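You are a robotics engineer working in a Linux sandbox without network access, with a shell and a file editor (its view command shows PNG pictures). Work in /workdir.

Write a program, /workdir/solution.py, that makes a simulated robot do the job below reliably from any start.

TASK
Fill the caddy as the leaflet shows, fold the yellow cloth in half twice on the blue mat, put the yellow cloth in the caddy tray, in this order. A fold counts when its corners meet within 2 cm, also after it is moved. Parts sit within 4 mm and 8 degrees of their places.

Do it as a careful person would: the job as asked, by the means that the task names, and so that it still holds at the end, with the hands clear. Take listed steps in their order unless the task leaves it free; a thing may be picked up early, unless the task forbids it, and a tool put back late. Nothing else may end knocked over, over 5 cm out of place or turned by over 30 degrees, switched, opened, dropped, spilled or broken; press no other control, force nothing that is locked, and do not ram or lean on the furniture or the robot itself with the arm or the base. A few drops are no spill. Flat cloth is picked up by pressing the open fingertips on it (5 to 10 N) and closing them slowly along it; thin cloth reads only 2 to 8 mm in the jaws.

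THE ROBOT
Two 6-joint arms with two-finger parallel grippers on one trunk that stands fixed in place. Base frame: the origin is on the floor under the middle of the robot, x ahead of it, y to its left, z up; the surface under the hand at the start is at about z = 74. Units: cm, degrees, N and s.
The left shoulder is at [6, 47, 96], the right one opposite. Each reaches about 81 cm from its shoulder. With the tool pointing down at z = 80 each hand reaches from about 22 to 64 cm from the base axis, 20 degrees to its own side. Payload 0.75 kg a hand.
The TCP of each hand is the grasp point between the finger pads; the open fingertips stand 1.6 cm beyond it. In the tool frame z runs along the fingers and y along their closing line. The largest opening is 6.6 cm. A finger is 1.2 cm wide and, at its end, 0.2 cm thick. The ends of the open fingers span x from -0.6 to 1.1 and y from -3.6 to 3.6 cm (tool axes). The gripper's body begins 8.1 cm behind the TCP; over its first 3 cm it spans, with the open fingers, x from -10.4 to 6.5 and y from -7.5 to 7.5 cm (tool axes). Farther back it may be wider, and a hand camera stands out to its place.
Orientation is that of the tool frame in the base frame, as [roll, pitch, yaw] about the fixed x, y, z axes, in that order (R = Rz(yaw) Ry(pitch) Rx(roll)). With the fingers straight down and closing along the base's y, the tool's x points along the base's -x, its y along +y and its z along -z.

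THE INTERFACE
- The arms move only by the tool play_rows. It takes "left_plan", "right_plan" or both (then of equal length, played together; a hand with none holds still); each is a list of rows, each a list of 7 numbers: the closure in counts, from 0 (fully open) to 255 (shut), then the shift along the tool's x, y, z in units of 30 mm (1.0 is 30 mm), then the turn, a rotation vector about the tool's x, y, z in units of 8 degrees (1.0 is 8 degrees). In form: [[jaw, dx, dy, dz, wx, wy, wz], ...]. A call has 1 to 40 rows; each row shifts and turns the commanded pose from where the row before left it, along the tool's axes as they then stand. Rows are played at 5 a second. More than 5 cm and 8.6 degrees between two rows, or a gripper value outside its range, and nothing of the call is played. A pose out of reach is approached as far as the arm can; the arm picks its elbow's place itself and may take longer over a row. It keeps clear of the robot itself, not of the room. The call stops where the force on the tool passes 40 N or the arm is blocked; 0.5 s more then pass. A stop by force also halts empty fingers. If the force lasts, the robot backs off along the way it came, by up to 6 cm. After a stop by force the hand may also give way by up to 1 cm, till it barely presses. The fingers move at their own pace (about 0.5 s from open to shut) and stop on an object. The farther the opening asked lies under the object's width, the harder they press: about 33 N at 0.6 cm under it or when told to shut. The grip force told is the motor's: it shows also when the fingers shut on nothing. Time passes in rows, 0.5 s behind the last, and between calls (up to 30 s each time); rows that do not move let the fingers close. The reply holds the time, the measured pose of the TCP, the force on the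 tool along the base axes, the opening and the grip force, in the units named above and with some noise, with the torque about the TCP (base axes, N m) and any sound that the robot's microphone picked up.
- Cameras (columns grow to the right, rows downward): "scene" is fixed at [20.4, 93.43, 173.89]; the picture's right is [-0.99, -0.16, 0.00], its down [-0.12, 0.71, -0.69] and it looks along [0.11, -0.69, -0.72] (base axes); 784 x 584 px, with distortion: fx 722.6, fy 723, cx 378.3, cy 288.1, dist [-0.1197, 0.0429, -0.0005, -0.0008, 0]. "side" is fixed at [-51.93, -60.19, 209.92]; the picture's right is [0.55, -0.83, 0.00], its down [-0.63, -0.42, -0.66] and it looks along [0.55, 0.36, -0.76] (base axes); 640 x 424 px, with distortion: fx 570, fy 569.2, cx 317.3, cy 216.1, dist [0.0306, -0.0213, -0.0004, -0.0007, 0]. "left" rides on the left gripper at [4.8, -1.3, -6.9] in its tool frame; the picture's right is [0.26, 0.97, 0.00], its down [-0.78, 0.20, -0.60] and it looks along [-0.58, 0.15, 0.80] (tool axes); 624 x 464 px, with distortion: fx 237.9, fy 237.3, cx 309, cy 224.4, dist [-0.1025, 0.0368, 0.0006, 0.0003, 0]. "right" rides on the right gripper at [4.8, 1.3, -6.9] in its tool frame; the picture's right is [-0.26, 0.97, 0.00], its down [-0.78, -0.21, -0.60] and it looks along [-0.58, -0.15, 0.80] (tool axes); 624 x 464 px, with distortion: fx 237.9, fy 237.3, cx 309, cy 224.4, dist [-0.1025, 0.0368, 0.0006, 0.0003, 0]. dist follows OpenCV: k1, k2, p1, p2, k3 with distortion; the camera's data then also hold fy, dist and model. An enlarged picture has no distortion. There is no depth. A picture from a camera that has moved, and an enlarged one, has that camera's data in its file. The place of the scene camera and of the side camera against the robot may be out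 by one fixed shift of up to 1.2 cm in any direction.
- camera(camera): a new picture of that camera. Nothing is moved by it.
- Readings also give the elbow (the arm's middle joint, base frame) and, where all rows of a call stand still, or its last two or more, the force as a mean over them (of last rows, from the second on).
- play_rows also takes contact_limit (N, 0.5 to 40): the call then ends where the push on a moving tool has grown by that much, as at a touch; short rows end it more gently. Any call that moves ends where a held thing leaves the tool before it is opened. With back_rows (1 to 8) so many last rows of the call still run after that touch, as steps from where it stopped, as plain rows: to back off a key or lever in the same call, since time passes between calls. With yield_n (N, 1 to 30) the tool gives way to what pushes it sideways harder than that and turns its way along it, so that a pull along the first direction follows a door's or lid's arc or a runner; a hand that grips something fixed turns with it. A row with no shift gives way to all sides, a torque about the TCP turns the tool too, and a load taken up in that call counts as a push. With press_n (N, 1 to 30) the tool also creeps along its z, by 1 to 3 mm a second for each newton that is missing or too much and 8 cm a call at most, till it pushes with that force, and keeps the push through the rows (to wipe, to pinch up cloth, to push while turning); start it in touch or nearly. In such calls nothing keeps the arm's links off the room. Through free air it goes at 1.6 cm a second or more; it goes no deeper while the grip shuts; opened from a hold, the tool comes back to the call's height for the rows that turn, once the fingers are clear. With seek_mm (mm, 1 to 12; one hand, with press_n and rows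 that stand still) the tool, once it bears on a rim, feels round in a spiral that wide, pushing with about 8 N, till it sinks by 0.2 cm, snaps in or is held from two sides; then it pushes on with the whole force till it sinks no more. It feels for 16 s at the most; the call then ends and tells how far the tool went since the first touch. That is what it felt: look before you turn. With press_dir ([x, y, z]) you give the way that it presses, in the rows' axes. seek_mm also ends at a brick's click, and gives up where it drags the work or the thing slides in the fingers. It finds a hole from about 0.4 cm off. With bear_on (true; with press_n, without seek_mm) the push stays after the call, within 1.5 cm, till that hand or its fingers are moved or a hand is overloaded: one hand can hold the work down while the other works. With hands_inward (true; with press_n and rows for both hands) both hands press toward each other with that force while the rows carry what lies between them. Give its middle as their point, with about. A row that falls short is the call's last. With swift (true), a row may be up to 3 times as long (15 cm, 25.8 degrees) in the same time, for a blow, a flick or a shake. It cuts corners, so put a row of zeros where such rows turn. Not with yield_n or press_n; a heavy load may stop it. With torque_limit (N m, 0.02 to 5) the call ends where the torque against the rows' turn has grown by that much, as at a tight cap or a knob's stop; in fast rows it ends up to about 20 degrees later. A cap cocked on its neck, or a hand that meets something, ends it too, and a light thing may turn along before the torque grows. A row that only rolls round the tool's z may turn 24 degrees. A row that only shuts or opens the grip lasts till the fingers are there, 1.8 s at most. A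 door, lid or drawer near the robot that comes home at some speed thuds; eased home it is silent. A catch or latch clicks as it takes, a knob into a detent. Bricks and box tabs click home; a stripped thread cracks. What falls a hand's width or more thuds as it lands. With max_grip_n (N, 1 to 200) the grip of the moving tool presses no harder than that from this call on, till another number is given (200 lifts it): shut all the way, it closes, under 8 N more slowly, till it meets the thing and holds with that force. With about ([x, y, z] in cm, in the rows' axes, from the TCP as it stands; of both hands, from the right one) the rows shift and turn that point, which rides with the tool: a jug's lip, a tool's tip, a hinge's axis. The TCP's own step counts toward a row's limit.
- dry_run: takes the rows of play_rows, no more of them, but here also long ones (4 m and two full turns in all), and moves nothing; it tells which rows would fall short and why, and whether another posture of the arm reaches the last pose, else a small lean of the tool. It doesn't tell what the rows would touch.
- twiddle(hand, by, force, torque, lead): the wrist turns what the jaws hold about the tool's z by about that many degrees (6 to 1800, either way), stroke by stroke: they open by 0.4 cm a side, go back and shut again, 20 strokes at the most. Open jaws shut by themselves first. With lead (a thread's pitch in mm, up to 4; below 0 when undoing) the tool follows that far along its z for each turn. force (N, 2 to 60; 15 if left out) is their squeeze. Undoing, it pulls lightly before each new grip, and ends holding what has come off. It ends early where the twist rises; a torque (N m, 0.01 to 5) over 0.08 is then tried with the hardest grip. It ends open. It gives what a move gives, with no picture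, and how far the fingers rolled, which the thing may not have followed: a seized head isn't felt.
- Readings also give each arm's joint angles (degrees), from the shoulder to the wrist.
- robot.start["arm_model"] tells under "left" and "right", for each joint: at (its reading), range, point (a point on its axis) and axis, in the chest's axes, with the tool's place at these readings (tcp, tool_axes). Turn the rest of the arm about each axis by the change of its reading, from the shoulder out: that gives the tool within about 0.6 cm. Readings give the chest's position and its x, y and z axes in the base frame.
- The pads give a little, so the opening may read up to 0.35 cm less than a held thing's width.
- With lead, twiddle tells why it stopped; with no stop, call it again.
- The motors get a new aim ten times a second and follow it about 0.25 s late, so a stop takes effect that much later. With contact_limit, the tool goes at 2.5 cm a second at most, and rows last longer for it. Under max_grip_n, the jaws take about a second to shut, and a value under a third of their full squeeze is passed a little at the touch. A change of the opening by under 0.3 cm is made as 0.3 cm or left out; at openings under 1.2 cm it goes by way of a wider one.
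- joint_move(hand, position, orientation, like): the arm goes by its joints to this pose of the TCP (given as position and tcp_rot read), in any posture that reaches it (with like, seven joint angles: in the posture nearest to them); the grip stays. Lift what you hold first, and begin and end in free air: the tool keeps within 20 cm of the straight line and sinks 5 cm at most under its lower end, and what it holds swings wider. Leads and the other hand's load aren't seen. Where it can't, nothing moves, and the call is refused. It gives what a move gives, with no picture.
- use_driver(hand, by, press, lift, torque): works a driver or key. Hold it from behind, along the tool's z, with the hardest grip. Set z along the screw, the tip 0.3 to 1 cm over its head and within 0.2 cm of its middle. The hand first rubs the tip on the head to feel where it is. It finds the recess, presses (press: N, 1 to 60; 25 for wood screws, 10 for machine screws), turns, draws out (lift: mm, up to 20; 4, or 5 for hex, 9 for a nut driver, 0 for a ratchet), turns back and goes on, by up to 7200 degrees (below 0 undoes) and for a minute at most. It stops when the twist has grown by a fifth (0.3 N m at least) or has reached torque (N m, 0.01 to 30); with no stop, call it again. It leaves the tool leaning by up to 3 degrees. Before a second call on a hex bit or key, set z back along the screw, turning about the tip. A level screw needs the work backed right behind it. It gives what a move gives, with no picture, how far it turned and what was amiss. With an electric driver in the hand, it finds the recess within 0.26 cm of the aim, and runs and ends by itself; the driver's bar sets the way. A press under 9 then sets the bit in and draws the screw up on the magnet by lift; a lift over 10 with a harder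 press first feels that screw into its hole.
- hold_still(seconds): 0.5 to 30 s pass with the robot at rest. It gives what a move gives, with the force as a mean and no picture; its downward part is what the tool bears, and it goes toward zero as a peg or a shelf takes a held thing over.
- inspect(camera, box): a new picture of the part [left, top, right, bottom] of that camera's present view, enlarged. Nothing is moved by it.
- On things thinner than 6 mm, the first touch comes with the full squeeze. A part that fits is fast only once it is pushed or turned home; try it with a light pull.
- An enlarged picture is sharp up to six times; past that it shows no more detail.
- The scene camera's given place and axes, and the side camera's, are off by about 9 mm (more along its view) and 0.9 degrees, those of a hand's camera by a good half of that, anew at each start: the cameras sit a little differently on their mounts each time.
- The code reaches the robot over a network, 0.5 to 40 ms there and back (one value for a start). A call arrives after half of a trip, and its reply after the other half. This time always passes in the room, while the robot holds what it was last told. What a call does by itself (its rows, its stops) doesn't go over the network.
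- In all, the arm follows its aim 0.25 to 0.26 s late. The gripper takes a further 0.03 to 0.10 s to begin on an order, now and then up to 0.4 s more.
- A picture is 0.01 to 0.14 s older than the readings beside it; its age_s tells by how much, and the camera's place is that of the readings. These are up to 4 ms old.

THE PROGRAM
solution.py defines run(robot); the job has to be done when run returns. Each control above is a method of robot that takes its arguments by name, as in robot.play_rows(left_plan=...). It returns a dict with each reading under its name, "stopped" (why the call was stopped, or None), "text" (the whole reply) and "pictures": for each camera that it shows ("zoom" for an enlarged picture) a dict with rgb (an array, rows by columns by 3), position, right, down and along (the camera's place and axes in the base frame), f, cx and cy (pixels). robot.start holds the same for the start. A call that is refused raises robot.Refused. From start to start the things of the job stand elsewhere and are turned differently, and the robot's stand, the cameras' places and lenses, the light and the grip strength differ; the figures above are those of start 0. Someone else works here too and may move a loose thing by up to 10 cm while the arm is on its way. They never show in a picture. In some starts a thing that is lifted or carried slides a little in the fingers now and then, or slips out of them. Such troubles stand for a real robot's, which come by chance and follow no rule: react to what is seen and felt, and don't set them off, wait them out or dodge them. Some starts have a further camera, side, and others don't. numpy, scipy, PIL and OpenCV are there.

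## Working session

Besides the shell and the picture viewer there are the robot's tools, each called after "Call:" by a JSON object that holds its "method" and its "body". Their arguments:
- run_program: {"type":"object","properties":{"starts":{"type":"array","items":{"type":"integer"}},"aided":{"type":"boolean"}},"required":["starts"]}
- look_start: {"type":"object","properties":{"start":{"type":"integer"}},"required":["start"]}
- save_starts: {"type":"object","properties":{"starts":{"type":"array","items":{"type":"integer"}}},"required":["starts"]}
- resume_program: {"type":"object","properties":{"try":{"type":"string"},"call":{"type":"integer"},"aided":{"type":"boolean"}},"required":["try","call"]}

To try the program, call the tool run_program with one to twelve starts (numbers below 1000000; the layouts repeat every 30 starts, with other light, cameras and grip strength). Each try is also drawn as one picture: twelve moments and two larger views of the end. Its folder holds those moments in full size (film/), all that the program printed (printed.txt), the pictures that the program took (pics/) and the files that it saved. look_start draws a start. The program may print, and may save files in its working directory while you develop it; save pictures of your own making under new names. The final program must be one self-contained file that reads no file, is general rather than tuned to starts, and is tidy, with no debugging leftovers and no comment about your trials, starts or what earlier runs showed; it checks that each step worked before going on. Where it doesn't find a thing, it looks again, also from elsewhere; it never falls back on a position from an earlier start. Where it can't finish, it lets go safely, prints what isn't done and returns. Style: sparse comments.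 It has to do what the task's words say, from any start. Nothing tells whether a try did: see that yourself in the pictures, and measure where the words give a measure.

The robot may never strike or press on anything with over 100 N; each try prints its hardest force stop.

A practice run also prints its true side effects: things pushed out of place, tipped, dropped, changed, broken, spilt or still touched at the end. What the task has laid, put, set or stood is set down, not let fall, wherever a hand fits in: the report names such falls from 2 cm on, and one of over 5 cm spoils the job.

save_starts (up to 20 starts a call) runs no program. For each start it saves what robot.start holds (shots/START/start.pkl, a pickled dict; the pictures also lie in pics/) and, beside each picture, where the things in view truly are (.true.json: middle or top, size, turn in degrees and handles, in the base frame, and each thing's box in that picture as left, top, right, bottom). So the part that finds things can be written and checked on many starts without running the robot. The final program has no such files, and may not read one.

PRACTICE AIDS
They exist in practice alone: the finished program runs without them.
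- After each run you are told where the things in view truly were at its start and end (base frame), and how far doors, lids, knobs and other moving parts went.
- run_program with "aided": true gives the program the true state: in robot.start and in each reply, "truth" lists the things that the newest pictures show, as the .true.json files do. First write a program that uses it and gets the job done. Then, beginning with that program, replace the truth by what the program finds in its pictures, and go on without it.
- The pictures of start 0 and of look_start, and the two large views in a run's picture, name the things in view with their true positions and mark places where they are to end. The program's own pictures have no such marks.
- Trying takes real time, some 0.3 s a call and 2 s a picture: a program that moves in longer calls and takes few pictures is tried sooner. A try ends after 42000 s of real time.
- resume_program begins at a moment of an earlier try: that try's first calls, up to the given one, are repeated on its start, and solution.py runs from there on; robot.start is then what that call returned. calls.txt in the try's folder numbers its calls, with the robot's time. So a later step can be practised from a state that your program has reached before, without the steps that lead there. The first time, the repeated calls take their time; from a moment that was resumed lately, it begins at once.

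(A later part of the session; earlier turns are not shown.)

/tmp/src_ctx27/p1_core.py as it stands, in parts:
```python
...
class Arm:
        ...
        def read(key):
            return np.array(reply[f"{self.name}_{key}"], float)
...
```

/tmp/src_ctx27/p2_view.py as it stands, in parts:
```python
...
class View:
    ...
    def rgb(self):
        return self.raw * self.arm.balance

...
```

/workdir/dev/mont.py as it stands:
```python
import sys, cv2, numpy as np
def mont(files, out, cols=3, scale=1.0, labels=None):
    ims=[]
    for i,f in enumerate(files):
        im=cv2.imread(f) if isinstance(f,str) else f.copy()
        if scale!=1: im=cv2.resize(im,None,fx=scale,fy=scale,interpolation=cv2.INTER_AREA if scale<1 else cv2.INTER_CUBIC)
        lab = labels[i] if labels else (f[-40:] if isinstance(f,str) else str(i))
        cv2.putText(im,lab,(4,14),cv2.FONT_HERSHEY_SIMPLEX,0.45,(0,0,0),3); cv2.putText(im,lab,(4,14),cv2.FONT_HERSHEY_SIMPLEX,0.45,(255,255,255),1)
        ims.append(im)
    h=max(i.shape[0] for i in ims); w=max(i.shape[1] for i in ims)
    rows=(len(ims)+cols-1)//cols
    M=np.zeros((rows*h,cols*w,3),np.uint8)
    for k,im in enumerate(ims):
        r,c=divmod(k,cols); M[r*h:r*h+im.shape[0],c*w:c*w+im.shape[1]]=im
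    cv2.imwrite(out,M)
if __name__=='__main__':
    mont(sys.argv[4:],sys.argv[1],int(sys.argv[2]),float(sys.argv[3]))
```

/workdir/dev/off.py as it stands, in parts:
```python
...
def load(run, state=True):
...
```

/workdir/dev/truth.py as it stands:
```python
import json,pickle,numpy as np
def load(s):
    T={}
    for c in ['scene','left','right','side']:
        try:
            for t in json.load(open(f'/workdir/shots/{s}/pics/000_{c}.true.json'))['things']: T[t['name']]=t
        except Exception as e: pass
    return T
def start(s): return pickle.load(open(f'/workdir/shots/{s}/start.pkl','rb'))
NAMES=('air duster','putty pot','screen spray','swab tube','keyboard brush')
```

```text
Starting over with the cloth: the cloth does not hang open.
Starting over with the cloth: the second fold is not even.
Done: the caddy is filled and the folded cloth lies in its tray.
t 1863.7 4136
Traceback (most recent call last):
  File "solution.py", line 2295, in run
    ended()  # dev
    ~~~~~^^
  File "solution.py", line 2365, in ended
    raise Enough('development build')
<run_path>.Enough: development build

start 215: the program crashed; ended at 1180 s after 704 calls; force stops 0; side effects: none; picture: runs/148_start215/film.png
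truly, at the start (base frame, cm): air duster middle [41.9, -18.7, 79.9], turned 151.0 degrees; putty pot middle [44.8, -30.2, 76.8], turned 88.0 degrees; screen spray middle [46.7, -36.0, 79.3], turned 101.0 degrees; swab tube middle [39.9, -11.6, 78.0], turned -14.0 degrees; keyboard brush middle [43.5, -24.9, 77.8], turned 76.0 degrees; yellow cloth middle [49.1, 21.8, 76.3], its own corners [[38.6, 19.5, 74.9], [43.8, 17.8, 74.3], [56.6, 14.9, 74.3], [49.4, 35.7, 74.6]], 27% lying open; blue mat top [48.7, 17.0, 74.2], turned -78.0 degrees; caddy tray top [57.8, -16.9, 74.4], turned -78.0 degrees; caddy middle [60.7, -16.3, 75.5], turned -78.0 degrees
truly, at the end (base frame, cm): air duster middle [67.1, -7.4, 80.3], turned 83.0 degrees; putty pot middle [68.1, -12.7, 77.2], turned 81.0 degrees; screen spray middle [68.8, -17.5, 79.7], turned 163.0 degrees; swab tube middle [69.6, -21.8, 78.4], turned 12.0 degrees; keyboard brush middle [70.1, -25.6, 78.2], turned 117.0 degrees; yellow cloth middle [49.2, 15.6, 75.2], its own corners [[59.4, 24.0, 74.3], [56.0, 10.4, 74.3], [59.6, 22.9, 74.6], [31.1, 20.8, 75.7]], 41% lying open; blue mat top [48.7, 17.0, 74.2], turned -78.0 degrees; caddy tray top [55.3, -18.3, 74.4], turned -80.0 degrees; fan carton middle [36.5, 48.7, 75.2], turned -71.0 degrees; paste carton middle [48.2, 51.6, 75.1], turned 6.0 degrees; white spares box right front ear middle [30.2, 56.3, 74.1], turned to -0.0 degrees (shut 90.0, open 0.0); white spares box right side middle [39.8, 58.2, 74.1], turned to 0.0 degrees (shut 90.0, open 0.0)
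truly, parts that move: white spares box right front ear turns from 90 (shut) to 0 (open) degrees: -0 at the start, -0 to -0 on the way, -0 at the end; white spares box right side turns from 90 (shut) to 0 (open) degrees: 0 at the start, 0 to 0 on the way, 0 at the end; white spares box right lid wing turns from 90 (shut) to 0 (open) degrees: 0 at the start, 0 to 0 on the way, 0 at the end; white spares box right back ear turns from 90 (shut) to 0 (open) degrees: 0 at the start, 0 to 0 on the way, 0 at the end; white spares box front wall turns from 90 (shut) to 0 (open) degrees: -0 at the start, -0 to -0 on the way, -0 at the end; white spares box wall top turns from 90 (shut) to 0 (open) degrees: -0 at the start, -0 to -0 on the way, -0 at the end; white spares box inner wall turns from 90 (shut) to 0 (open) degrees: 0 at the start, 0 to 0 on the way, 0 at the end
Starting over with the cloth: the right hand does not get hold of a corner.
Starting over with the cloth: the right hand does not get hold of a corner.
Starting over with the cloth: the right hand does not hold the cloth.
Not done: folding the cloth and putting it in the tray (time).
t 1179.6 2563
Traceback (most recent call last):
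  File "solution.py", line 2295, in run
    ended()  # dev
    ~~~~~^^
  File "solution.py", line 2365, in ended
    raise Enough('development build')
<run_path>.Enough: development build

start 200: the program crashed; ended at 1032 s after 628 calls; force stops 0; side effects: none; picture: runs/148_start200/film.png
truly, at the start (base frame, cm): air duster middle [35.7, -24.6, 79.9], turned -168.0 degrees; putty pot middle [32.3, -34.0, 76.8], turned 2.0 degrees; screen spray middle [33.6, -47.2, 79.3], turned -149.0 degrees; swab tube middle [34.5, -18.5, 78.0], turned 20.0 degrees; keyboard brush middle [31.8, -42.0, 77.8], turned -128.0 degrees; yellow cloth middle [49.1, 0.5, 76.3], its own corners [[39.1, -1.0, 74.9], [44.5, -3.0, 74.3], [57.3, -6.6, 74.3], [45.6, 6.9, 75.6]], 22% lying open; blue mat top [46.2, 3.7, 74.2], turned -86.0 degrees; caddy tray top [50.5, -31.1, 74.4], turned -86.0 degrees; caddy middle [53.5, -30.9, 75.5], turned -86.0 degrees
truly, at the end (base frame, cm): air duster middle [63.2, -21.8, 80.3], turned 148.0 degrees; putty pot middle [63.5, -27.4, 77.2], turned 63.0 degrees; screen spray middle [63.9, -32.0, 79.7], turned -25.0 degrees; swab tube middle [64.1, -36.3, 78.4], turned 55.0 degrees; keyboard brush middle [64.4, -40.1, 78.2], turned -12.0 degrees; yellow cloth middle [49.6, -32.1, 74.9], its own corners [[45.4, -23.1, 75.0], [45.0, -23.4, 75.0], [44.6, -23.7, 75.0], [44.9, -23.4, 74.6]], 25% lying open; blue mat top [46.2, 3.7, 74.2], turned -86.0 degrees; caddy tray top [50.3, -31.4, 74.4], turned -86.0 degrees; white spares box right front ear middle [33.3, 45.1, 74.1], turned to -0.0 degrees (shut 90.0, open 0.0); white spares box wall top middle [30.2, 57.3, 74.1], turned to -0.0 degrees (shut 90.0, open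 0.0); white spares box inner wall middle [27.8, 57.1, 74.1], turned to 0.0 degrees (shut 90.0, open 0.0); white spares box front wall middle [32.7, 57.4, 74.1], turned to -0.0 degrees (shut 90.0, open 0.0); fan carton middle [38.5, 36.8, 75.2], turned -79.0 degrees; white spares box right side middle [43.0, 45.8, 74.1], turned to 0.0 degrees (shut 90.0, open 0.0); white spares box middle [42.2, 58.0, 74.1], turned -86.0 degrees; white spares box left front ear middle [31.7, 69.7, 74.1], turned to -0.0 degrees (shut 90.0, open 0.0)
truly, parts that move: white spares box right front ear turns from 90 (shut) to 0 (open) degrees: -0 at the start, -0 to -0 on the way, -0 at the end; white spares box right side turns from 90 (shut) to 0 (open) degrees: 0 at the start, 0 to 0 on the way, 0 at the end; white spares box right back ear turns from 90 (shut) to 0 (open) degrees: 0 at the start, 0 to 0 on the way, 0 at the end; white spares box right lid wing turns from 90 (shut) to 0 (open) degrees: 0 at the start, 0 to 0 on the way, 0 at the end; white spares box front wall turns from 90 (shut) to 0 (open) degrees: -0 at the start, -0 to -0 on the way, -0 at the end; white spares box wall top turns from 90 (shut) to 0 (open) degrees: -0 at the start, -0 to -0 on the way, -0 at the end; white spares box inner wall turns from 90 (shut) to 0 (open) degrees: 0 at the start, 0 to 0 on the way, 0 at the end; white spares box back wall turns from 90 (shut) to 0 (open) degrees: -0 at the start, -0 to -0 on the way, -0 at the end
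Done: the caddy is filled and the folded cloth lies in its tray.
t 1031.6 2208
Traceback (most recent call last):
  File "solution.py", line 2295, in run
    ended()  # dev
    ~~~~~^^
  File "solution.py", line 2365, in ended
    raise Enough('development build')
<run_path>.Enough: development build

start 203: the program crashed; ended at 864 s after 543 calls; force stops 0; side effects: none; picture: runs/148_start203/film.png
truly, at the start (base frame, cm): air duster middle [30.3, -11.2, 79.9], turned 129.0 degrees; putty pot middle [30.6, -30.8, 76.8], turned 172.0 degrees; screen spray middle [34.1, -36.9, 79.3], turned -57.0 degrees; swab tube middle [23.8, -13.3, 78.0], turned 5.0 degrees; keyboard brush middle [30.5, -21.3, 77.8], turned 1.0 degrees; yellow cloth middle [45.4, 8.2, 76.4], its own corners [[37.2, 12.5, 77.4], [40.2, 7.2, 74.3], [52.4, -0.6, 74.3], [43.5, 14.7, 74.3]], 20% lying open; blue mat top [39.5, 12.9, 74.2], turned -80.0 degrees; caddy tray top [47.4, -21.2, 74.4], turned -80.0 degrees; caddy middle [50.4, -20.7, 75.5], turned -80.0 degrees
truly, at the end (base frame, cm): air duster middle [59.3, -12.6, 80.3], turned 107.0 degrees; putty pot middle [59.8, -18.0, 77.2], turned -96.0 degrees; screen spray middle [60.5, -22.8, 79.7], turned -4.0 degrees; swab tube middle [60.9, -27.1, 78.4], turned 90.0 degrees; keyboard brush middle [61.3, -30.8, 78.2], turned 51.0 degrees; yellow cloth middle [47.0, -23.6, 75.1], its own corners [[42.4, -14.4, 74.5], [42.2, -15.4, 75.4], [43.2, -14.8, 74.5], [43.4, -14.7, 74.6]], 25% lying open; blue mat top [39.5, 12.9, 74.2], turned -80.0 degrees; caddy tray top [46.9, -22.8, 74.4], turned -83.0 degrees; fan carton middle [28.3, 45.0, 75.2], turned -73.0 degrees; white spares box right side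 middle [31.9, 54.4, 74.1], turned to 0.0 degrees (shut 90.0, open 0.0); paste carton middle [40.1, 47.5, 75.1], turned 4.0 degrees; white spares box right front ear middle [22.3, 52.8, 74.1], turned to -0.0 degrees (shut 90.0, open 0.0); white spares box right back ear middle [41.3, 56.1, 74.1], turned to 0.0 degrees (shut 90.0, open 0.0); white spares box middle [29.8, 66.6, 74.1], turned -80.0 degrees; white spares box front wall middle [20.4, 64.9, 74.1], turned to -0.0 degrees (shut 90.0, open 0.0); white spares box wall top middle [17.9, 64.5, 74.1], turned to -0.0 degrees (shut 90.0, open 0.0)
truly, parts that move: white spares box right front ear turns from 90 (shut) to 0 (open) degrees: -0 at the start, -0 to -0 on the way, -0 at the end; white spares box right side turns from 90 (shut) to 0 (open) degrees: 0 at the start, 0 to 0 on the way, 0 at the end; white spares box right lid wing turns from 90 (shut) to 0 (open) degrees: 0 at the start, 0 to 0 on the way, 0 at the end; white spares box right back ear turns from 90 (shut) to 0 (open) degrees: 0 at the start, 0 to 0 on the way, 0 at the end; white spares box front wall turns from 90 (shut) to 0 (open) degrees: -0 at the start, -0 to -0 on the way, -0 at the end; white spares box wall top turns from 90 (shut) to 0 (open) degrees: -0 at the start, -0 to -0 on the way, -0 at the end; white spares box inner wall turns from 90 (shut) to 0 (open) degrees: 0 at the start, 0 to 0 on the way, 0 at the end; white spares box back wall turns from 90 (shut) to 0 (open) degrees: -0 at the start, -0 to -0 on the way, -0 at the end
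Done: the caddy is filled and the folded cloth lies in its tray.
t 864.0 1652
Traceback (most recent call last):
  File "solution.py", line 2295, in run
    ended()  # dev
    ~~~~~^^
  File "solution.py", line 2365, in ended
    raise Enough('development build')
<run_path>.Enough: development build

start 210: the program crashed; ended at 1169 s after 708 calls; force stops 0; side effects: none; picture: runs/148_start210/film.png
truly, at the start (base frame, cm): air duster middle [32.5, -5.3, 79.9], turned -26.0 degrees; putty pot middle [27.5, -19.3, 76.8], turned 145.0 degrees; screen spray middle [33.4, -12.1, 79.3], turned 169.0 degrees; swab tube middle [28.5, -10.8, 78.0], turned -97.0 degrees; keyboard brush middle [26.7, -27.7, 77.8], turned -112.0 degrees; yellow cloth middle [53.8, 16.8, 76.0], its own corners [[41.8, 19.5, 75.6], [45.9, 15.8, 74.3], [55.4, 5.0, 74.3], [58.7, 21.7, 77.6]], 29% lying open; blue mat top [50.5, 17.5, 74.2], turned -100.0 degrees; caddy tray top [46.5, -17.3, 74.4], turned -100.0 degrees; caddy middle [49.5, -17.8, 75.5], turned -100.0 degrees
truly, at the end (base frame, cm): air duster middle [60.4, -12.3, 80.3], turned -82.0 degrees; putty pot middle [59.2, -17.6, 77.2], turned 108.0 degrees; screen spray middle [58.3, -22.3, 79.7], turned -128.0 degrees; swab tube middle [57.4, -26.5, 78.4], turned -74.0 degrees; keyboard brush middle [56.7, -30.3, 78.2], turned -135.0 degrees; yellow cloth middle [45.2, -23.8, 75.6], its own corners [[44.4, -14.0, 74.7], [43.6, -14.6, 74.5], [43.7, -14.0, 75.1], [44.0, -13.8, 74.9]], 23% lying open; blue mat top [50.5, 17.5, 74.2], turned -100.0 degrees; caddy tray top [45.5, -18.2, 74.4], turned -101.0 degrees; fan carton middle [50.7, 51.4, 75.2], turned -93.0 degrees; blue staff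 t-shirt middle [35.5, -77.0, 76.4], its own corners (two of the hem, then the upper outer ends) [[36.1, -54.0, 74.2], [41.1, -72.4, 74.1], [40.9, -92.8, 74.1], [44.8, -62.7, 74.8]], the middle of its top edge [42.4, -92.1, 74.2], 25% lying open
truly, parts that move: white spares box right side turns from 90 (shut) to 0 (open) degrees: 0 at the start, 0 to 0 on the way, 0 at the end; white spares box right front ear turns from 90 (shut) to 0 (open) degrees: -0 at the start, -0 to -0 on the way, -0 at the end; white spares box right lid wing turns from 90 (shut) to 0 (open) degrees: 0 at the start, 0 to 0 on the way, 0 at the end; white spares box right back ear turns from 90 (shut) to 0 (open) degrees: 0 at the start, 0 to 0 on the way, 0 at the end; white spares box inner wall turns from 90 (shut) to 0 (open) degrees: 0 at the start, 0 to 0 on the way, 0 at the end; white spares box wall top turns from 90 (shut) to 0 (open) degrees: -0 at the start, -0 to -0 on the way, -0 at the end; white spares box front wall turns from 90 (shut) to 0 (open) degrees: -0 at the start, -0 to -0 on the way, -0 at the end
Starting over with the cloth: the right hand does not hold the cloth.
Starting over with the cloth: the cloth does not lie folded in the tray.
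Not done: folding the cloth and putting it in the tray (time).
t 1169.0 2532
Traceback (most recent call last):
  File "solution.py", line 2295, in run
    ended()  # dev
    ~~~~~^^
  File "solution.py", line 2365, in ended
    raise Enough('development build')
<run_path>.Enough: development build

start 217: the program crashed; ended at 906 s after 558 calls; force stops 0; side effects: none; picture: runs/148_start217/film.png
truly, at the start (base frame, cm): air duster middle [34.0, -14.0, 79.9], turned -58.0 degrees; putty pot middle [36.6, -29.4, 76.8], turned -135.0 degrees; screen spray middle [39.1, -37.9, 79.3], turned 152.0 degrees; swab tube middle [52.3, -32.7, 78.0], turned -28.0 degrees; keyboard brush middle [37.3, -21.6, 77.8], turned -156.0 degrees; yellow cloth middle [47.0, 25.1, 76.0], its own corners [[37.2, 23.8, 75.2], [43.2, 21.0, 74.3], [56.1, 19.1, 74.3], [46.5, 38.0, 74.4]], 23% lying open; blue mat top [42.7, 18.0, 74.2], turned -77.0 degrees; caddy tray top [52.8, -15.6, 74.4], turned -77.0 degrees; caddy middle [55.7, -14.9, 75.5], turned -77.0 degrees
truly, at the end (base frame, cm): air duster middle [63.0, -5.2, 80.3], turned -64.0 degrees; putty pot middle [64.1, -10.4, 77.2], turned -67.0 degrees; screen spray middle [65.1, -15.2, 79.7], turned -133.0 degrees; swab tube middle [66.0, -19.4, 78.4], turned 37.0 degrees; keyboard brush middle [66.9, -23.0, 78.2], turned -105.0 degrees; yellow cloth middle [52.0, -16.9, 75.1], its own corners [[48.9, -8.2, 74.6], [47.8, -7.2, 74.5], [47.5, -7.3, 74.8], [48.4, -8.5, 74.5]], 26% lying open; blue mat top [42.7, 18.0, 74.2], turned -77.0 degrees; caddy tray top [51.7, -16.4, 74.4], turned -78.0 degrees; fan carton middle [29.5, 49.3, 75.2], turned -70.0 degrees; white spares box right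 front ear middle [23.0, 56.6, 74.1], turned to -0.0 degrees (shut 90.0, open 0.0); paste carton middle [41.1, 52.5, 75.1], turned 7.0 degrees; white spares box right side middle [32.5, 58.9, 74.1], turned to 0.0 degrees (shut 90.0, open 0.0); white spares box right back ear middle [41.7, 61.1, 74.1], turned to 0.0 degrees (shut 90.0, open 0.0); white spares box front wall middle [20.3, 68.6, 74.1], turned to -0.0 degrees (shut 90.0, open 0.0); white spares box wall top middle [17.9, 68.1, 74.1], turned to -0.0 degrees (shut 90.0, open 0.0); white spares box middle [29.6, 70.9, 74.1], turned -77.0 degrees
truly, parts that move: white spares box right front ear turns from 90 (shut) to 0 (open) degrees: -0 at the start, -0 to -0 on the way, -0 at the end; white spares box right side turns from 90 (shut) to 0 (open) degrees: 0 at the start, 0 to 0 on the way, 0 at the end; white spares box right lid wing turns from 90 (shut) to 0 (open) degrees: 0 at the start, 0 to 0 on the way, 0 at the end; white spares box front wall turns from 90 (shut) to 0 (open) degrees: -0 at the start, -0 to -0 on the way, -0 at the end; white spares box wall top turns from 90 (shut) to 0 (open) degrees: -0 at the start, -0 to -0 on the way, -0 at the end; white spares box inner wall turns from 90 (shut) to 0 (open) degrees: 0 at the start, 0 to 0 on the way, 0 at the end; white spares box back wall turns from 90 (shut) to 0 (open) degrees: -0 at the start, -0 to -0 on the way, -0 at the end; white spares box right back ear turns from 90 (shut) to 0 (open) degrees: 0 at the start, 0 to 0 on the way, 0 at the end
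Done: the caddy is filled and the folded cloth lies in its tray.
t 905.7 1747
Traceback (most recent call last):
  File "solution.py", line 2295, in run
    ended()  # dev
    ~~~~~^^
  File "solution.py", line 2365, in ended
    raise Enough('development build')
<run_path>.Enough: development build
```

```bash
cd /workdir; cp /tmp/final_146.py /tmp/keep_146.py; cat > dev/g1.py <<'EOF'
import pickle,glob,sys,numpy as np
np.set_printoptions(precision=1,suppress=True,linewidth=200)
for s in sys.argv[2:]:
    M=pickle.load(open(f'/workdir/runs/{sys.argv[1]}_start{s}/log.pkl','rb'))['marks']; print('==',s); 
    for k,m in enumerate(M):
        if m['tag'] in('landed','strip'): print('\n',m['cycle'],m['tag'],m['call'],end=' ')
        if m['tag']=='end': e=m
        if m['tag']=='shut':
            t=(m[m['hand']]['tool']@[0,0,1.6,1])[:3]-[17.5,0,83]
            print('|%s o%.1f d%.1f s%.1f l%.1f t%.1f (%.1f %.1f) g%.1f'%(m['hand'][0].upper()+'*'*(e.get('lead',0)>0),e['out'],e['droop'],e['shift'],e.get('lift',0),e.get('tip',0),t[0],t[2],m['gap']),end=' ')
        if m['tag'] in('fail','short'): print('!',m['why'],end=' ')
        if m['tag']=='layers': print('missed',m['missed'],end=' ')
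    print()
EOF
python3 dev/g1.py 148 219 226 239 215 210; cut -c1-260 runs/148_start208/log.txt | head -50
```

```text
== 219

 1 landed 356 |L o1.9 d1.3 s0.0 l0.0 t0.5 (0.1 0.7) g1.8 |R o2.5 d1.5 s0.6 l1.0 t0.5 (-0.9 4.4) g1.8 
 1 landed 394 |L o0.1 d4.8 s0.0 l0.0 t1.8 (1.4 0.9) g2.3 |R o1.1 d3.5 s0.6 l1.0 t0.7 (-0.8 4.4) g0.0 |R o1.4 d3.4 s0.9 l1.0 t0.6 (0.4 2.1) g0.0 |R o1.4 d3.4 s1.0 l1.2 t0.6 (-0.6 4.2) g0.0 ! the right hand does not get hold of a corner 
 2 landed 533 |L o2.2 d2.2 s0.0 l0.0 t0.5 (0.1 0.7) g1.8 |R o2.5 d1.0 s0.8 l1.2 t0.5 (-0.8 4.2) g1.8 
 2 landed 570 |L o1.7 d2.0 s0.0 l0.0 t0.5 (0.0 0.9) g9.1 |R o1.7 d2.7 s0.6 l1.0 t0.5 (-0.7 4.4) g0.0 |R o1.7 d2.5 s0.9 l1.0 t0.5 (-0.8 4.4) g0.0 |R o1.6 d2.7 s0.8 l1.0 t0.5 (-0.8 4.3) g0.8 
 2 landed 632 |L o2.3 d0.8 s0.0 l0.0 t0.5 (-0.2 0.6) g1.8 |R o2.6 d1.8 s0.6 l1.0 t0.5 (-0.6 4.4) g0.0 |R o2.6 d1.9 s0.9 l1.0 t0.5 (-0.7 4.3) g0.0 |R o2.6 d1.9 s1.0 l1.2 t0.5 (0.4 2.4) g1.8 
 2 landed 746 |L o2.2 d1.9 s0.0 l0.0 t0.5 (-0.2 0.6) g1.8 |R o1.1 d2.7 s0.6 l1.0 t0.5 (-0.9 4.5) g0.0 |R o1.4 d2.5 s0.9 l1.0 t0.5 (-0.8 4.3) g0.0 |R o1.6 d2.5 s0.9 l1.0 t0.5 (-0.7 4.4) g0.8 
 2 landed 809 |L o2.2 d0.7 s0.0 l0.0 t0.5 (0.2 0.7) g1.8 |R o3.1 d1.9 s0.8 l1.2 t0.5 (-0.6 4.1) g0.0 |R o3.1 d1.9 s0.9 l1.0 t0.5 (-0.9 4.3) g0.0 |R o2.9 d2.0 s1.0 l1.2 t0.5 (0.6 2.2) g1.8 
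 2 landed 871 |L o2.5 d1.5 s0.0 l0.0 t0.5 (0.2 0.8) g2.1 |R o1.3 d3.0 s0.6 l1.0 t0.5 (-0.9 4.5) g0.0 |R o1.4 d2.8 s0.9 l1.0 t0.5 (-1.0 4.5) g0.0 |R o1.4 d2.8 s1.0 l1.2 t0.5 (0.4 2.3) g0.0 ! the right hand does not get hold of a corner ! time 
== 226

 1 landed 333 |L o2.2 d1.3 s0.0 l0.0 t0.5 (-0.4 0.7) g1.8 |R o1.7 d2.0 s1.0 l1.2 t0.5 (-1.4 4.6) g0.0 |R o2.0 d1.8 s1.3 l1.2 t0.5 (-1.5 4.7) g0.0 |R o2.0 d1.8 s1.3 l1.2 t0.5 (-1.4 4.5) g0.0 ! the right hand does not get hold of a corner 
 2 landed 575 |L o2.2 d1.3 s0.0 l0.0 t0.5 (-0.3 0.6) g1.6 |R o1.9 d1.8 s1.0 l1.2 t0.5 (-1.3 4.6) g0.0 |R o1.7 d1.9 s1.3 l1.2 t0.5 (-1.4 4.5) g0.0 |R o1.9 d1.9 s1.3 l1.2 t0.5 (-1.3 4.5) g0.0 ! the right hand does not get hold of a corner 
 3 landed 715 |L o1.1 d2.3 s0.0 l0.0 t0.5 (-0.3 0.7) g2.0 |R o1.4 d1.3 s1.0 l1.2 t0.5 (-1.4 4.6) g0.0 |R o1.4 d1.3 s1.3 l1.2 t0.5 (-1.5 4.7) g0.0 |R o1.4 d1.3 s1.2 l1.2 t0.5 (-1.4 4.5) g0.0 ! the right hand does not get hold of a corner ! time 
== 239

 1 landed 344 |R o1.9 d1.9 s0.8 l1.5 t0.5 (-1.5 4.6) g0.0 |R o2.0 d1.9 s1.1 l1.5 t0.5 (-1.4 4.8) g0.0 |R o2.0 d1.9 s1.0 l1.5 t0.5 (0.1 2.5) g0.0 ! the right hand does not get hold of a corner 
 2 landed 473 |R o1.1 d2.7 s0.9 l1.5 t0.5 (0.3 2.3) g0.0 |R o1.3 d2.5 s1.2 l1.5 t0.5 (-1.1 4.6) g0.0 |R o1.1 d2.5 s1.2 l1.5 t0.5 (0.0 2.5) g0.0 ! the right hand does not get hold of a corner 
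 3 landed 599 |R o1.4 d2.2 s1.0 l1.5 t0.5 (-1.0 4.6) g0.0 |R o1.4 d2.2 s1.2 l1.5 t0.5 (0.0 2.6) g0.0 |R o1.1 d2.2 s1.2 l1.5 t0.5 (-1.0 4.6) g0.0 ! the right hand does not get hold of a corner 
 4 landed 725 |R o1.9 d1.6 s0.9 l1.5 t0.5 (-1.0 4.6) g0.0 |R o2.3 d1.6 s1.2 l1.5 t0.5 (0.4 2.2) g0.0 |R o2.3 d1.6 s1.2 l1.5 t0.5 (0.3 2.3) g0.0 ! the right hand does not get hold of a corner ! time 
== 215

 1 landed 374 |R o2.3 d1.0 s0.5 l0.8 t0.5 (0.4 1.5) g1.8 |L o2.2 d0.5 s0.4 l0.8 t0.5 (-1.1 4.2) g0.0 |L o2.2 d0.5 s0.7 l0.8 t0.5 (-1.2 4.1) g0.0 |L o2.2 d0.7 s0.6 l0.8 t0.5 (-1.1 4.0) g1.8 
 1 landed 437 |R o1.7 d2.0 s0.5 l0.5 t0.5 (0.6 1.1) g1.8 |L o1.1 d3.7 s0.5 l0.8 t0.9 (0.7 1.2) g1.8 
 1 landed 473 |R o1.0 d8.2 s0.6 l0.0 t5.3 (5.2 1.1) g0.0 |R o1.0 d8.2 s0.9 l0.0 t5.3 (5.1 0.6) g0.0 |R o1.0 d8.0 s0.8 l0.0 t5.1 (4.9 0.7) g0.0 ! the right hand does not get hold of a corner 
 2 landed 615 |R o1.1 d0.7 s0.6 l0.8 t0.5 (-1.2 3.9) g0.0 |R o1.1 d0.7 s0.8 l0.8 t0.5 (0.2 1.5) g0.0 |R o1.1 d0.7 s0.8 l0.8 t0.5 (0.4 1.4) g0.0 ! the right hand does not get hold of a corner ! the right hand does not hold the cloth ! None ! time 
== 210
! the right hand does not hold the cloth 
 2 landed 398 |R o2.2 d0.1 s0.0 l0.0 t0.5 (0.2 0.9) g1.8 |L o2.5 d0.7 s0.0 l0.0 t0.5 (-0.3 1.0) g1.8 
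 2 landed 433 |R o2.2 d2.0 s0.0 l0.0 t0.5 (0.5 0.8) g1.8 |L o2.0 d1.3 s0.0 l0.0 t0.5 (0.5 0.8) g2.0 
 2 landed 518 |R o2.8 d0.4 s0.0 l0.0 t0.5 (0.6 0.5) g1.7 |L o2.0 d0.7 s0.0 l0.0 t0.5 (0.3 0.7) g2.0 
 2 landed 554 |R o2.6 d1.5 s0.0 l0.0 t0.5 (0.5 0.6) g1.8 |L o2.3 d1.5 s0.0 l0.0 t0.5 (0.2 0.8) g1.7 
 2 strip 619 |R o2.8 d1.6 s0.0 l0.0 t0.5 (0.5 1.0) g2.4 |L o3.2 d1.2 s0.0 l0.0 t0.5 (0.6 1.1) g2.2 missed 0 ! the cloth does not lie folded in the tray ! time 
[50 86 141] MARK overview 6.60 6.60 {'fits': 3, 'moved': array([-0.02, -0.01,  0.02])}
[50 86 144] MARK identify 6.60 6.60 {'item': 'air duster', 'kind': 'S', 'place': array([40.93,  4.32, 74.  ,  0.  ,  0.  ,  1.  ]), 'true': array([40.6,  4.7, 79.9,  0. ])}
[54 93 151] MARK wall 6.60 0.40 {'gap': array(0.4), 'way': array([-4.03, -2.95]), 'tool': array([ 50.63, -17.22,  76.5 ,   0.  ,   0.  , -11.34])}
[63 108 165] MARK overview 6.60 6.57 {'fits': 3, 'moved': array([-4.06, -2.42,  0.67])}
[69 117 173] MARK overview 6.60 6.57 {'fits': 3, 'moved': array([ 0.01, -0.01, -0.01])}
[69 117 174] MARK identify 6.60 6.57 {'item': 'air duster', 'kind': 'S', 'place': array([40.47,  4.32, 74.  ,  0.  ,  0.  ,  1.  ]), 'true': array([40.2,  4.7, 79.9,  0. ])}
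[69 117 174] MARK plan 6.60 6.57 {'item': 'air duster', 'hand': 'right', 'tilt': 48, 'room': np.float64(0.4138597424941447), 'steepest': 60}
[75 127 182] MARK carry 6.60 4.29 {'lift': 4, 'detour': (0, 0)}
[90 143 201] MARK dipped 6.60 4.26 {'trace': array([[ 0.49, -0.13,  0.55],
       [ 0.32,  0.08,  0.58],
       [ 0.05, -0.07, -0.01],
       [-0.12,  0.07, -0.36],
       [-0.19,  0.04, -0.38],
       [-0.4 ,  0.07, -0.38],
       [-0.61,  0.1 , -0.41],
       [-0.84, -0.1 , -0.65]]), 'true': array([63.9, -3.4, 81.5, 12. ])}
[104 153 216] MARK seated 6.60 4.26 {'turns': [(14, 9, np.float64(12.0)), (11, 8, np.float64(12.0)), (13, 6, np.float64(11.0)), (14, 4, np.float64(9.0)), (12, 2, np.float64(7.0)), (15, 2, np.float64(2.0)), (14, 2, np.float64(0.0))], 'trace': array([[-0.53, -0.
       [-0.58, -0.14, -0.78],
       [-0.58, -0.16, -1.25],
       [-0.62, -0.14, -1.77],
       [-0.14, -0.18, -1.94],
       [ 0.25, -0.18, -2.01],
       [ 0.38, -0.17, -2.01]])}
[112 164 225] MARK overview 6.60 6.57 {'fits': 3, 'moved': array([-0.3 , -0.44, -0.05])}
[112 164 225] MARK identify 6.60 6.57 {'item': 'air duster', 'kind': 'W', 'place': array([65.29, -3.08, 74.4 ,  0.  ,  0.  ,  1.  ]), 'true': array([65.2, -2.5, 80.3,  0. ])}
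[118 173 233] MARK overview 6.60 6.57 {'fits': 3, 'moved': array([ 0.04,  0.01, -0.05])}
[118 173 234] MARK identify 6.60 6.57 {'item': 'putty pot', 'kind': 'S', 'place': array([ 31.67, -14.26,  74.  ,   0.  ,   0.  ,   1.  ]), 'true': array([ 31.5, -13.9,  76.8,   0. ])}
[118 173 234] MARK plan 6.60 6.57 {'item': 'putty pot', 'hand': 'right', 'tilt': 32, 'room': 0.655, 'steepest': 60}
[124 183 242] MARK carry 6.60 3.66 {'lift': 6, 'detour': array([4.33, 2.5 ])}
[125 186 244] STOP play_rows stopped in row 8 (right hand): the held thing left the tool; the commanded pose is now the measured one
[125 186 244] MARK trouble 6.60 0.00 {'why': 'the putty pot is not firmly in the hand', 'gap': array(0.)}
[133 198 254] MARK overview 6.60 6.60 {'fits': 3, 'moved': array([ 0.03, -0.03,  0.04])}
[133 198 255] MARK identify 6.60 6.60 {'item': 'putty pot', 'kind': '?', 'place': array([0., 0., 0., 0., 0., 0.]), 'true': array([36.9, 13.2,  1.9, 90. ])}
[139 207 263] MARK overview 6.60 6.60 {'fits': 3, 'moved': array([-0.03, -0.01, -0.01])}
[139 207 263] MARK identify 6.60 6.60 {'item': 'putty pot', 'kind': '?', 'place': array([0., 0., 0., 0., 0., 0.]), 'true': array([36.9, 13.2,  1.9, 90. ])}
[145 216 270] MARK overview 6.60 6.60 {'fits': 3, 'moved': array([ 0.04,  0.01, -0.07])}
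[145 216 271] MARK identify 6.60 6.60 {'item': 'putty pot', 'kind': '?', 'place': array([0., 0., 0., 0., 0., 0.]), 'true': array([36.9, 13.2,  1.9, 90. ])}
[151 225 278] MARK overview 6.60 6.60 {'fits': 3, 'moved': array([-0.06,  0.02,  0.08])}
[151 225 278] MARK identify 6.60 6.60 {'item': 'putty pot', 'kind': '?', 'place': array([0., 0., 0., 0., 0., 0.]), 'true': array([36.9, 13.2,  1.9, 90. ])}
[158 237 288] MARK overview 6.60 6.60 {'fits': 3, 'moved': array([ 0.02,  0.01, -0.05])}
[158 237 288] MARK identify 6.60 6.60 {'item': 'putty pot', 'kind': '?', 'place': array([0., 0., 0., 0., 0., 0.]), 'true': array([36.9, 13.2,  1.9, 90. ])}
[159 237 289] MARK fail 6.60 6.60 {'why': 'the putty pot was not found'}
[163 243 293] MARK ended 6.60 6.60 {}
```

View /workdir/runs/148_start208/film.png

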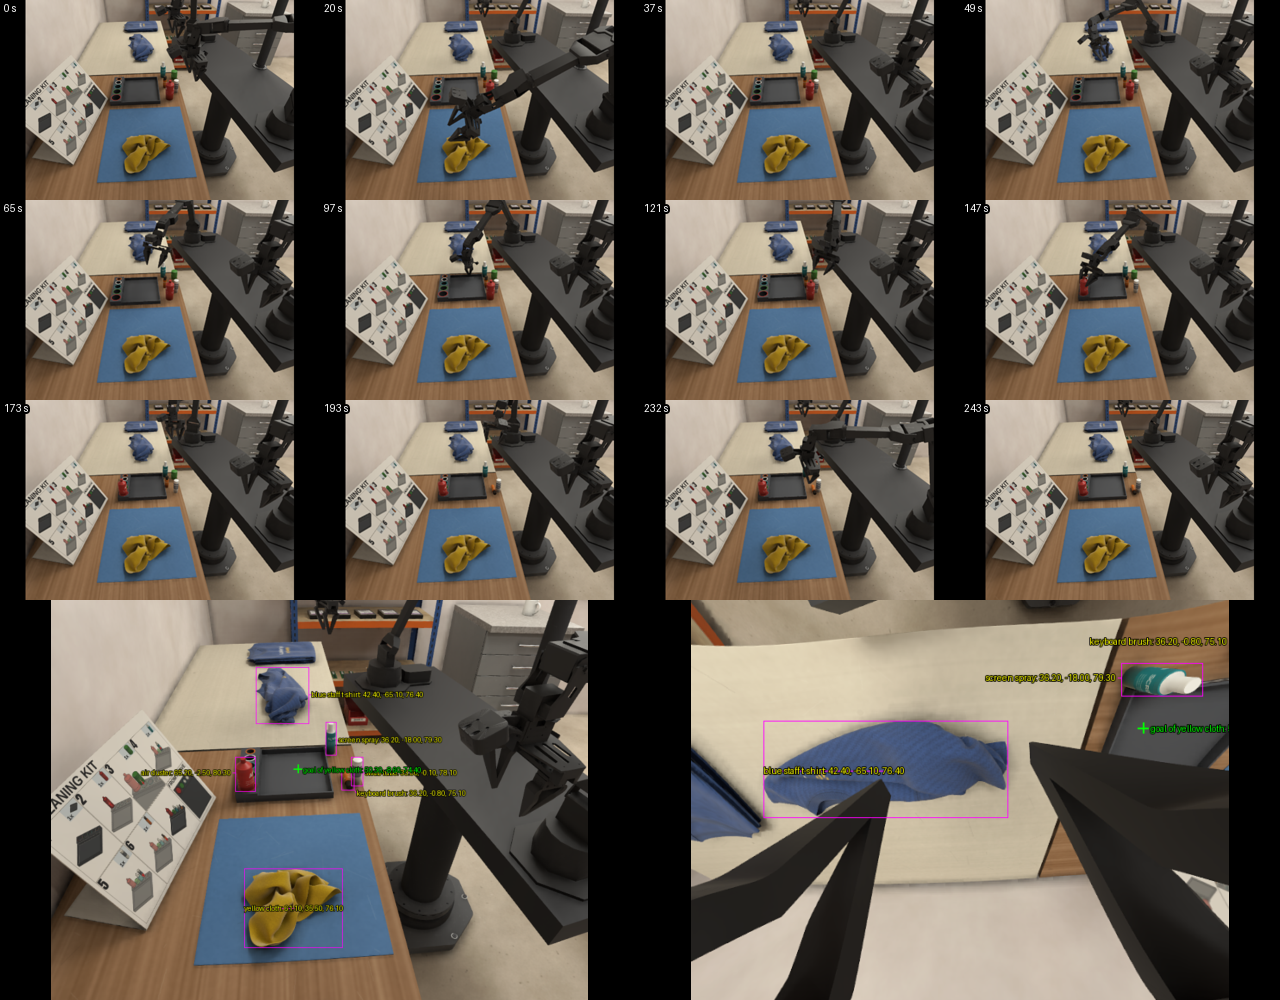

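```bash
cd /workdir; for s in 210 222 205 212 200 203 217; do echo "== $s"; grep -E "MARK (laid|square|close|stored|drawn|fail|layers)" runs/148_start$s/log.txt | python3 -c "
import sys,re
o=[]
for l in sys.stdin:
    l=re.sub(r'np\.float\d+|array|[(){}\x27]','',l); l=re.sub(r'(\d\.\d\d)\d+',r'\1',l); l=re.sub(r' +',' ',l).strip()
    m=re.match(r'\[(\d+).*?MARK (\w+) \S+ \S+ ?(.*)',l)
    if m[2]=='close': o.append(' c'+l.split('spread: ')[1])
    elif m[2]!='closed': o.append('\n'+m[1]+' '+m[2]+' '+re.sub(r'corner: \[.*?\], ','',m[3]))
print(''.join(o)[1:])"; done; cat > dev/g2.py <<'EOF'
exec(open('/workdir/dev/off.py').read())
ims=[];labs=[]
for s,tags in (('210',('square','drawn','stored')),('222',('square','drawn','stored')),('205',('square',)),('203',('drawn','stored'))):
    D=load('148_start'+s)
    for m in D['marks']:
        if m['tag'] in tags:
            v=D['view'](m['view']); ims.append(cv2.resize(np.uint8(np.clip(v.rgb[...,::-1],0,255)),(312,232))); labs.append(f"{s} {m['call']} {m['tag']}")
mont(ims,'/workdir/view/a.png',4,1,labs)
EOF
python3 dev/g2.py
```

```text
== 210
312 fail why: the right hand does not hold the cloth
643 layers missed: 0
650 laid off: [-0.38, -1.32], blunt: 0.09, turn: 1.02
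657 square sides: [15.07, 15.08, 14.9 , 15.34], lack: [0.16, 0.81, 0.14, 0.75], yaw: -16.55, ridges: 0.0 c0.82 c0.88 c1.05
680 square sides: [15.03, 15.25, 15.12, 15.19], lack: [0.16, 0.62, 0.12, 0.76], yaw: 239.39, ridges: 0.0
696 drawn gap: 4.1
700 stored over: 3.35, area: 199.48, sides: [15.97, 12.15, 12.92, 14.87], lack: [0.75, 1. , 0.05, 0.99], yaw: -20.84, mid: [5.73, 0.75]
701 fail why: the cloth does not lie folded in the tray
704 fail why: time
== 222
687 layers missed: 0
694 laid off: [ 0.02, -2.61], blunt: 0.14, turn: 2.18
701 square sides: [14.95, 14.97, 15.64, 16.58], lack: [0.63, 0.3 , 0.07, 2.31], yaw: 1.48, ridges: 0.00
702 fail why: the second fold is not even
1162 layers missed: 0
1169 laid off: [-1.04, 0.93], blunt: 0.21, turn: -1.31
1176 square sides: [15.06, 14.87, 14.7 , 14.89], lack: [0.16, 0.65, 0.81, 0.44], yaw: -9.24, ridges: 0.00 c0.77 c1.03 c1.59
1199 square sides: [15.66, 15.16, 14.7 , 15.25], lack: [0.3 , 0.79, 0.61, 0.23], yaw: 292.96, ridges: 0.00
1215 drawn gap: 4.2
1219 stored over: 0.82, area: 213.41, sides: [14.32, 14.46, 14.17, 15.57], lack: [0.25, 1.05, 0.19, 0.99], yaw: -37.01, mid: [ 2.05, -1.18]
1220 fail why: the cloth does not lie folded in the tray
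1223 fail why: time
== 205
353 fail why: the cloth does not hang open
599 layers missed: 0
606 laid off: [ 1.79, -3.1 ], blunt: 0.49, turn: 5.03
611 laid off: [ 2.04, -3.15], blunt: 0.23, turn: 5.92
618 square sides: [16.34, 15.28, 14.93, 15.37], lack: [0.96, 0.28, 0.58, 1.37], yaw: -3.46, ridges: 0.0 c2.17 c2.19 c2.10
641 square sides: [16.38, 15.01, 14.98, 15.43], lack: [0.97, 0.29, 0.48, 1.3 ], yaw: -5.19, ridges: 0.0
642 fail why: the second fold is not even
975 layers missed: 0
982 laid off: [ 1.11, -3.55], blunt: 0.11, turn: 7.58
989 square sides: [15.18, 14.97, 14.49, 14.99], lack: [0.18, 0.06, 0.24, 0.54], yaw: -0.70, ridges: 0.00 c0.77 c0.76 c0.78
1012 square sides: [15.14, 14.61, 14.87, 14.93], lack: [0.38, 0.12, 0.03, 0.39], yaw: 232.05, ridges: 0.0
1022 drawn gap: 4.4
1026 stored over: -0.26, area: 201.39, sides: [15.56, 13.29, 12.52, 15.44], lack: [1.14, 0.48, 0.58, 0.86], yaw: -27.62, mid: [0.12, 0.56] c0.73 c0.75 c0.72
== 212
482 layers missed: 0
489 laid off: [ 0.56, -2.36], blunt: 0.16, turn: 1.05
496 square sides: [15.2 , 14.74, 14.91, 16.21], lack: [0.46, 0.05, 0.22, 1.71], yaw: -17.10, ridges: 0.00 c0.94 c0.99 c1.16
519 square sides: [15.13, 14.58, 15.35, 16.25], lack: [0.42, 0.15, 0.09, 1.76], yaw: 246.37, ridges: 0.00
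529 drawn gap: 3.90
533 stored over: -0.38, area: 212.57, sides: [15.39, 13.57, 13.4 , 15.95], lack: [0.78, 0.67, 0.15, 1.09], yaw: -26.46, mid: [0.97, 0.25] c1.15 c1.11 c1.14
== 200
552 layers missed: 0
559 laid off: [-0.26, 0.31], blunt: 0.09, turn: -3.86
566 square sides: [14.98, 15.01, 15.12, 15.19], lack: [0.06, 0.17, 0.09, 0.89], yaw: -34.01, ridges: 0.0 c0.62 c0.62 c0.61
590 square sides: [15.19, 14.22, 15.1 , 15.03], lack: [0.36, 0.19, 0.09, 0.66], yaw: 254.57, ridges: 0.0
600 drawn gap: 4.69
604 stored over: -0.35, area: 204.75, sides: [15.22, 13.23, 13.24, 14.76], lack: [0.7 , 0.41, 0.19, 0.26], yaw: -18.26, mid: [ 0.79, -0.89] c0.75 c1.17 c1.30
== 203
468 layers missed: 0
475 laid off: [ 0.73, -0.3 ], blunt: 0.08, turn: -2.68
482 square sides: [15.07, 14.6 , 14.93, 15.67], lack: [0.37, 0.14, 0.06, 1.06], yaw: -32.07, ridges: 0.0 c0.63 c0.99 c1.09
505 square sides: [15. , 14.29, 15.12, 15.62], lack: [0.43, 0.19, 0.08, 0.99], yaw: 259.59, ridges: 0.0
515 drawn gap: 4.2
519 stored over: -0.47, area: 202.36, sides: [15.37, 13.12, 12.46, 16.08], lack: [0.98, 0.61, 0.4 , 0.84], yaw: -26.23, mid: [ 0.63, -0.01] c1.56 c1.65 c1.24
== 217
477 layers missed: 0
484 laid off: [ 1.34, -2.41], blunt: 0.13, turn: 1.47
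491 square sides: [15.2 , 14.85, 14.84, 15.68], lack: [0.29, 0.02, 0.06, 1.22], yaw: -26.83, ridges: 0.00 c0.76 c0.68 c0.62
514 square sides: [15.24, 14.78, 14.88, 15.53], lack: [0.3 , 0.02, 0.06, 1.31], yaw: 262.87, ridges: 0.00
530 drawn gap: 4.60
534 stored over: -0.54, area: 215.32, sides: [15.01, 13.35, 13.86, 16.16], lack: [0.92, 0.08, 0.39, 1.59], yaw: -31.46, mid: [0.28, 0.36] c0.79 c0.79 c0.70
```

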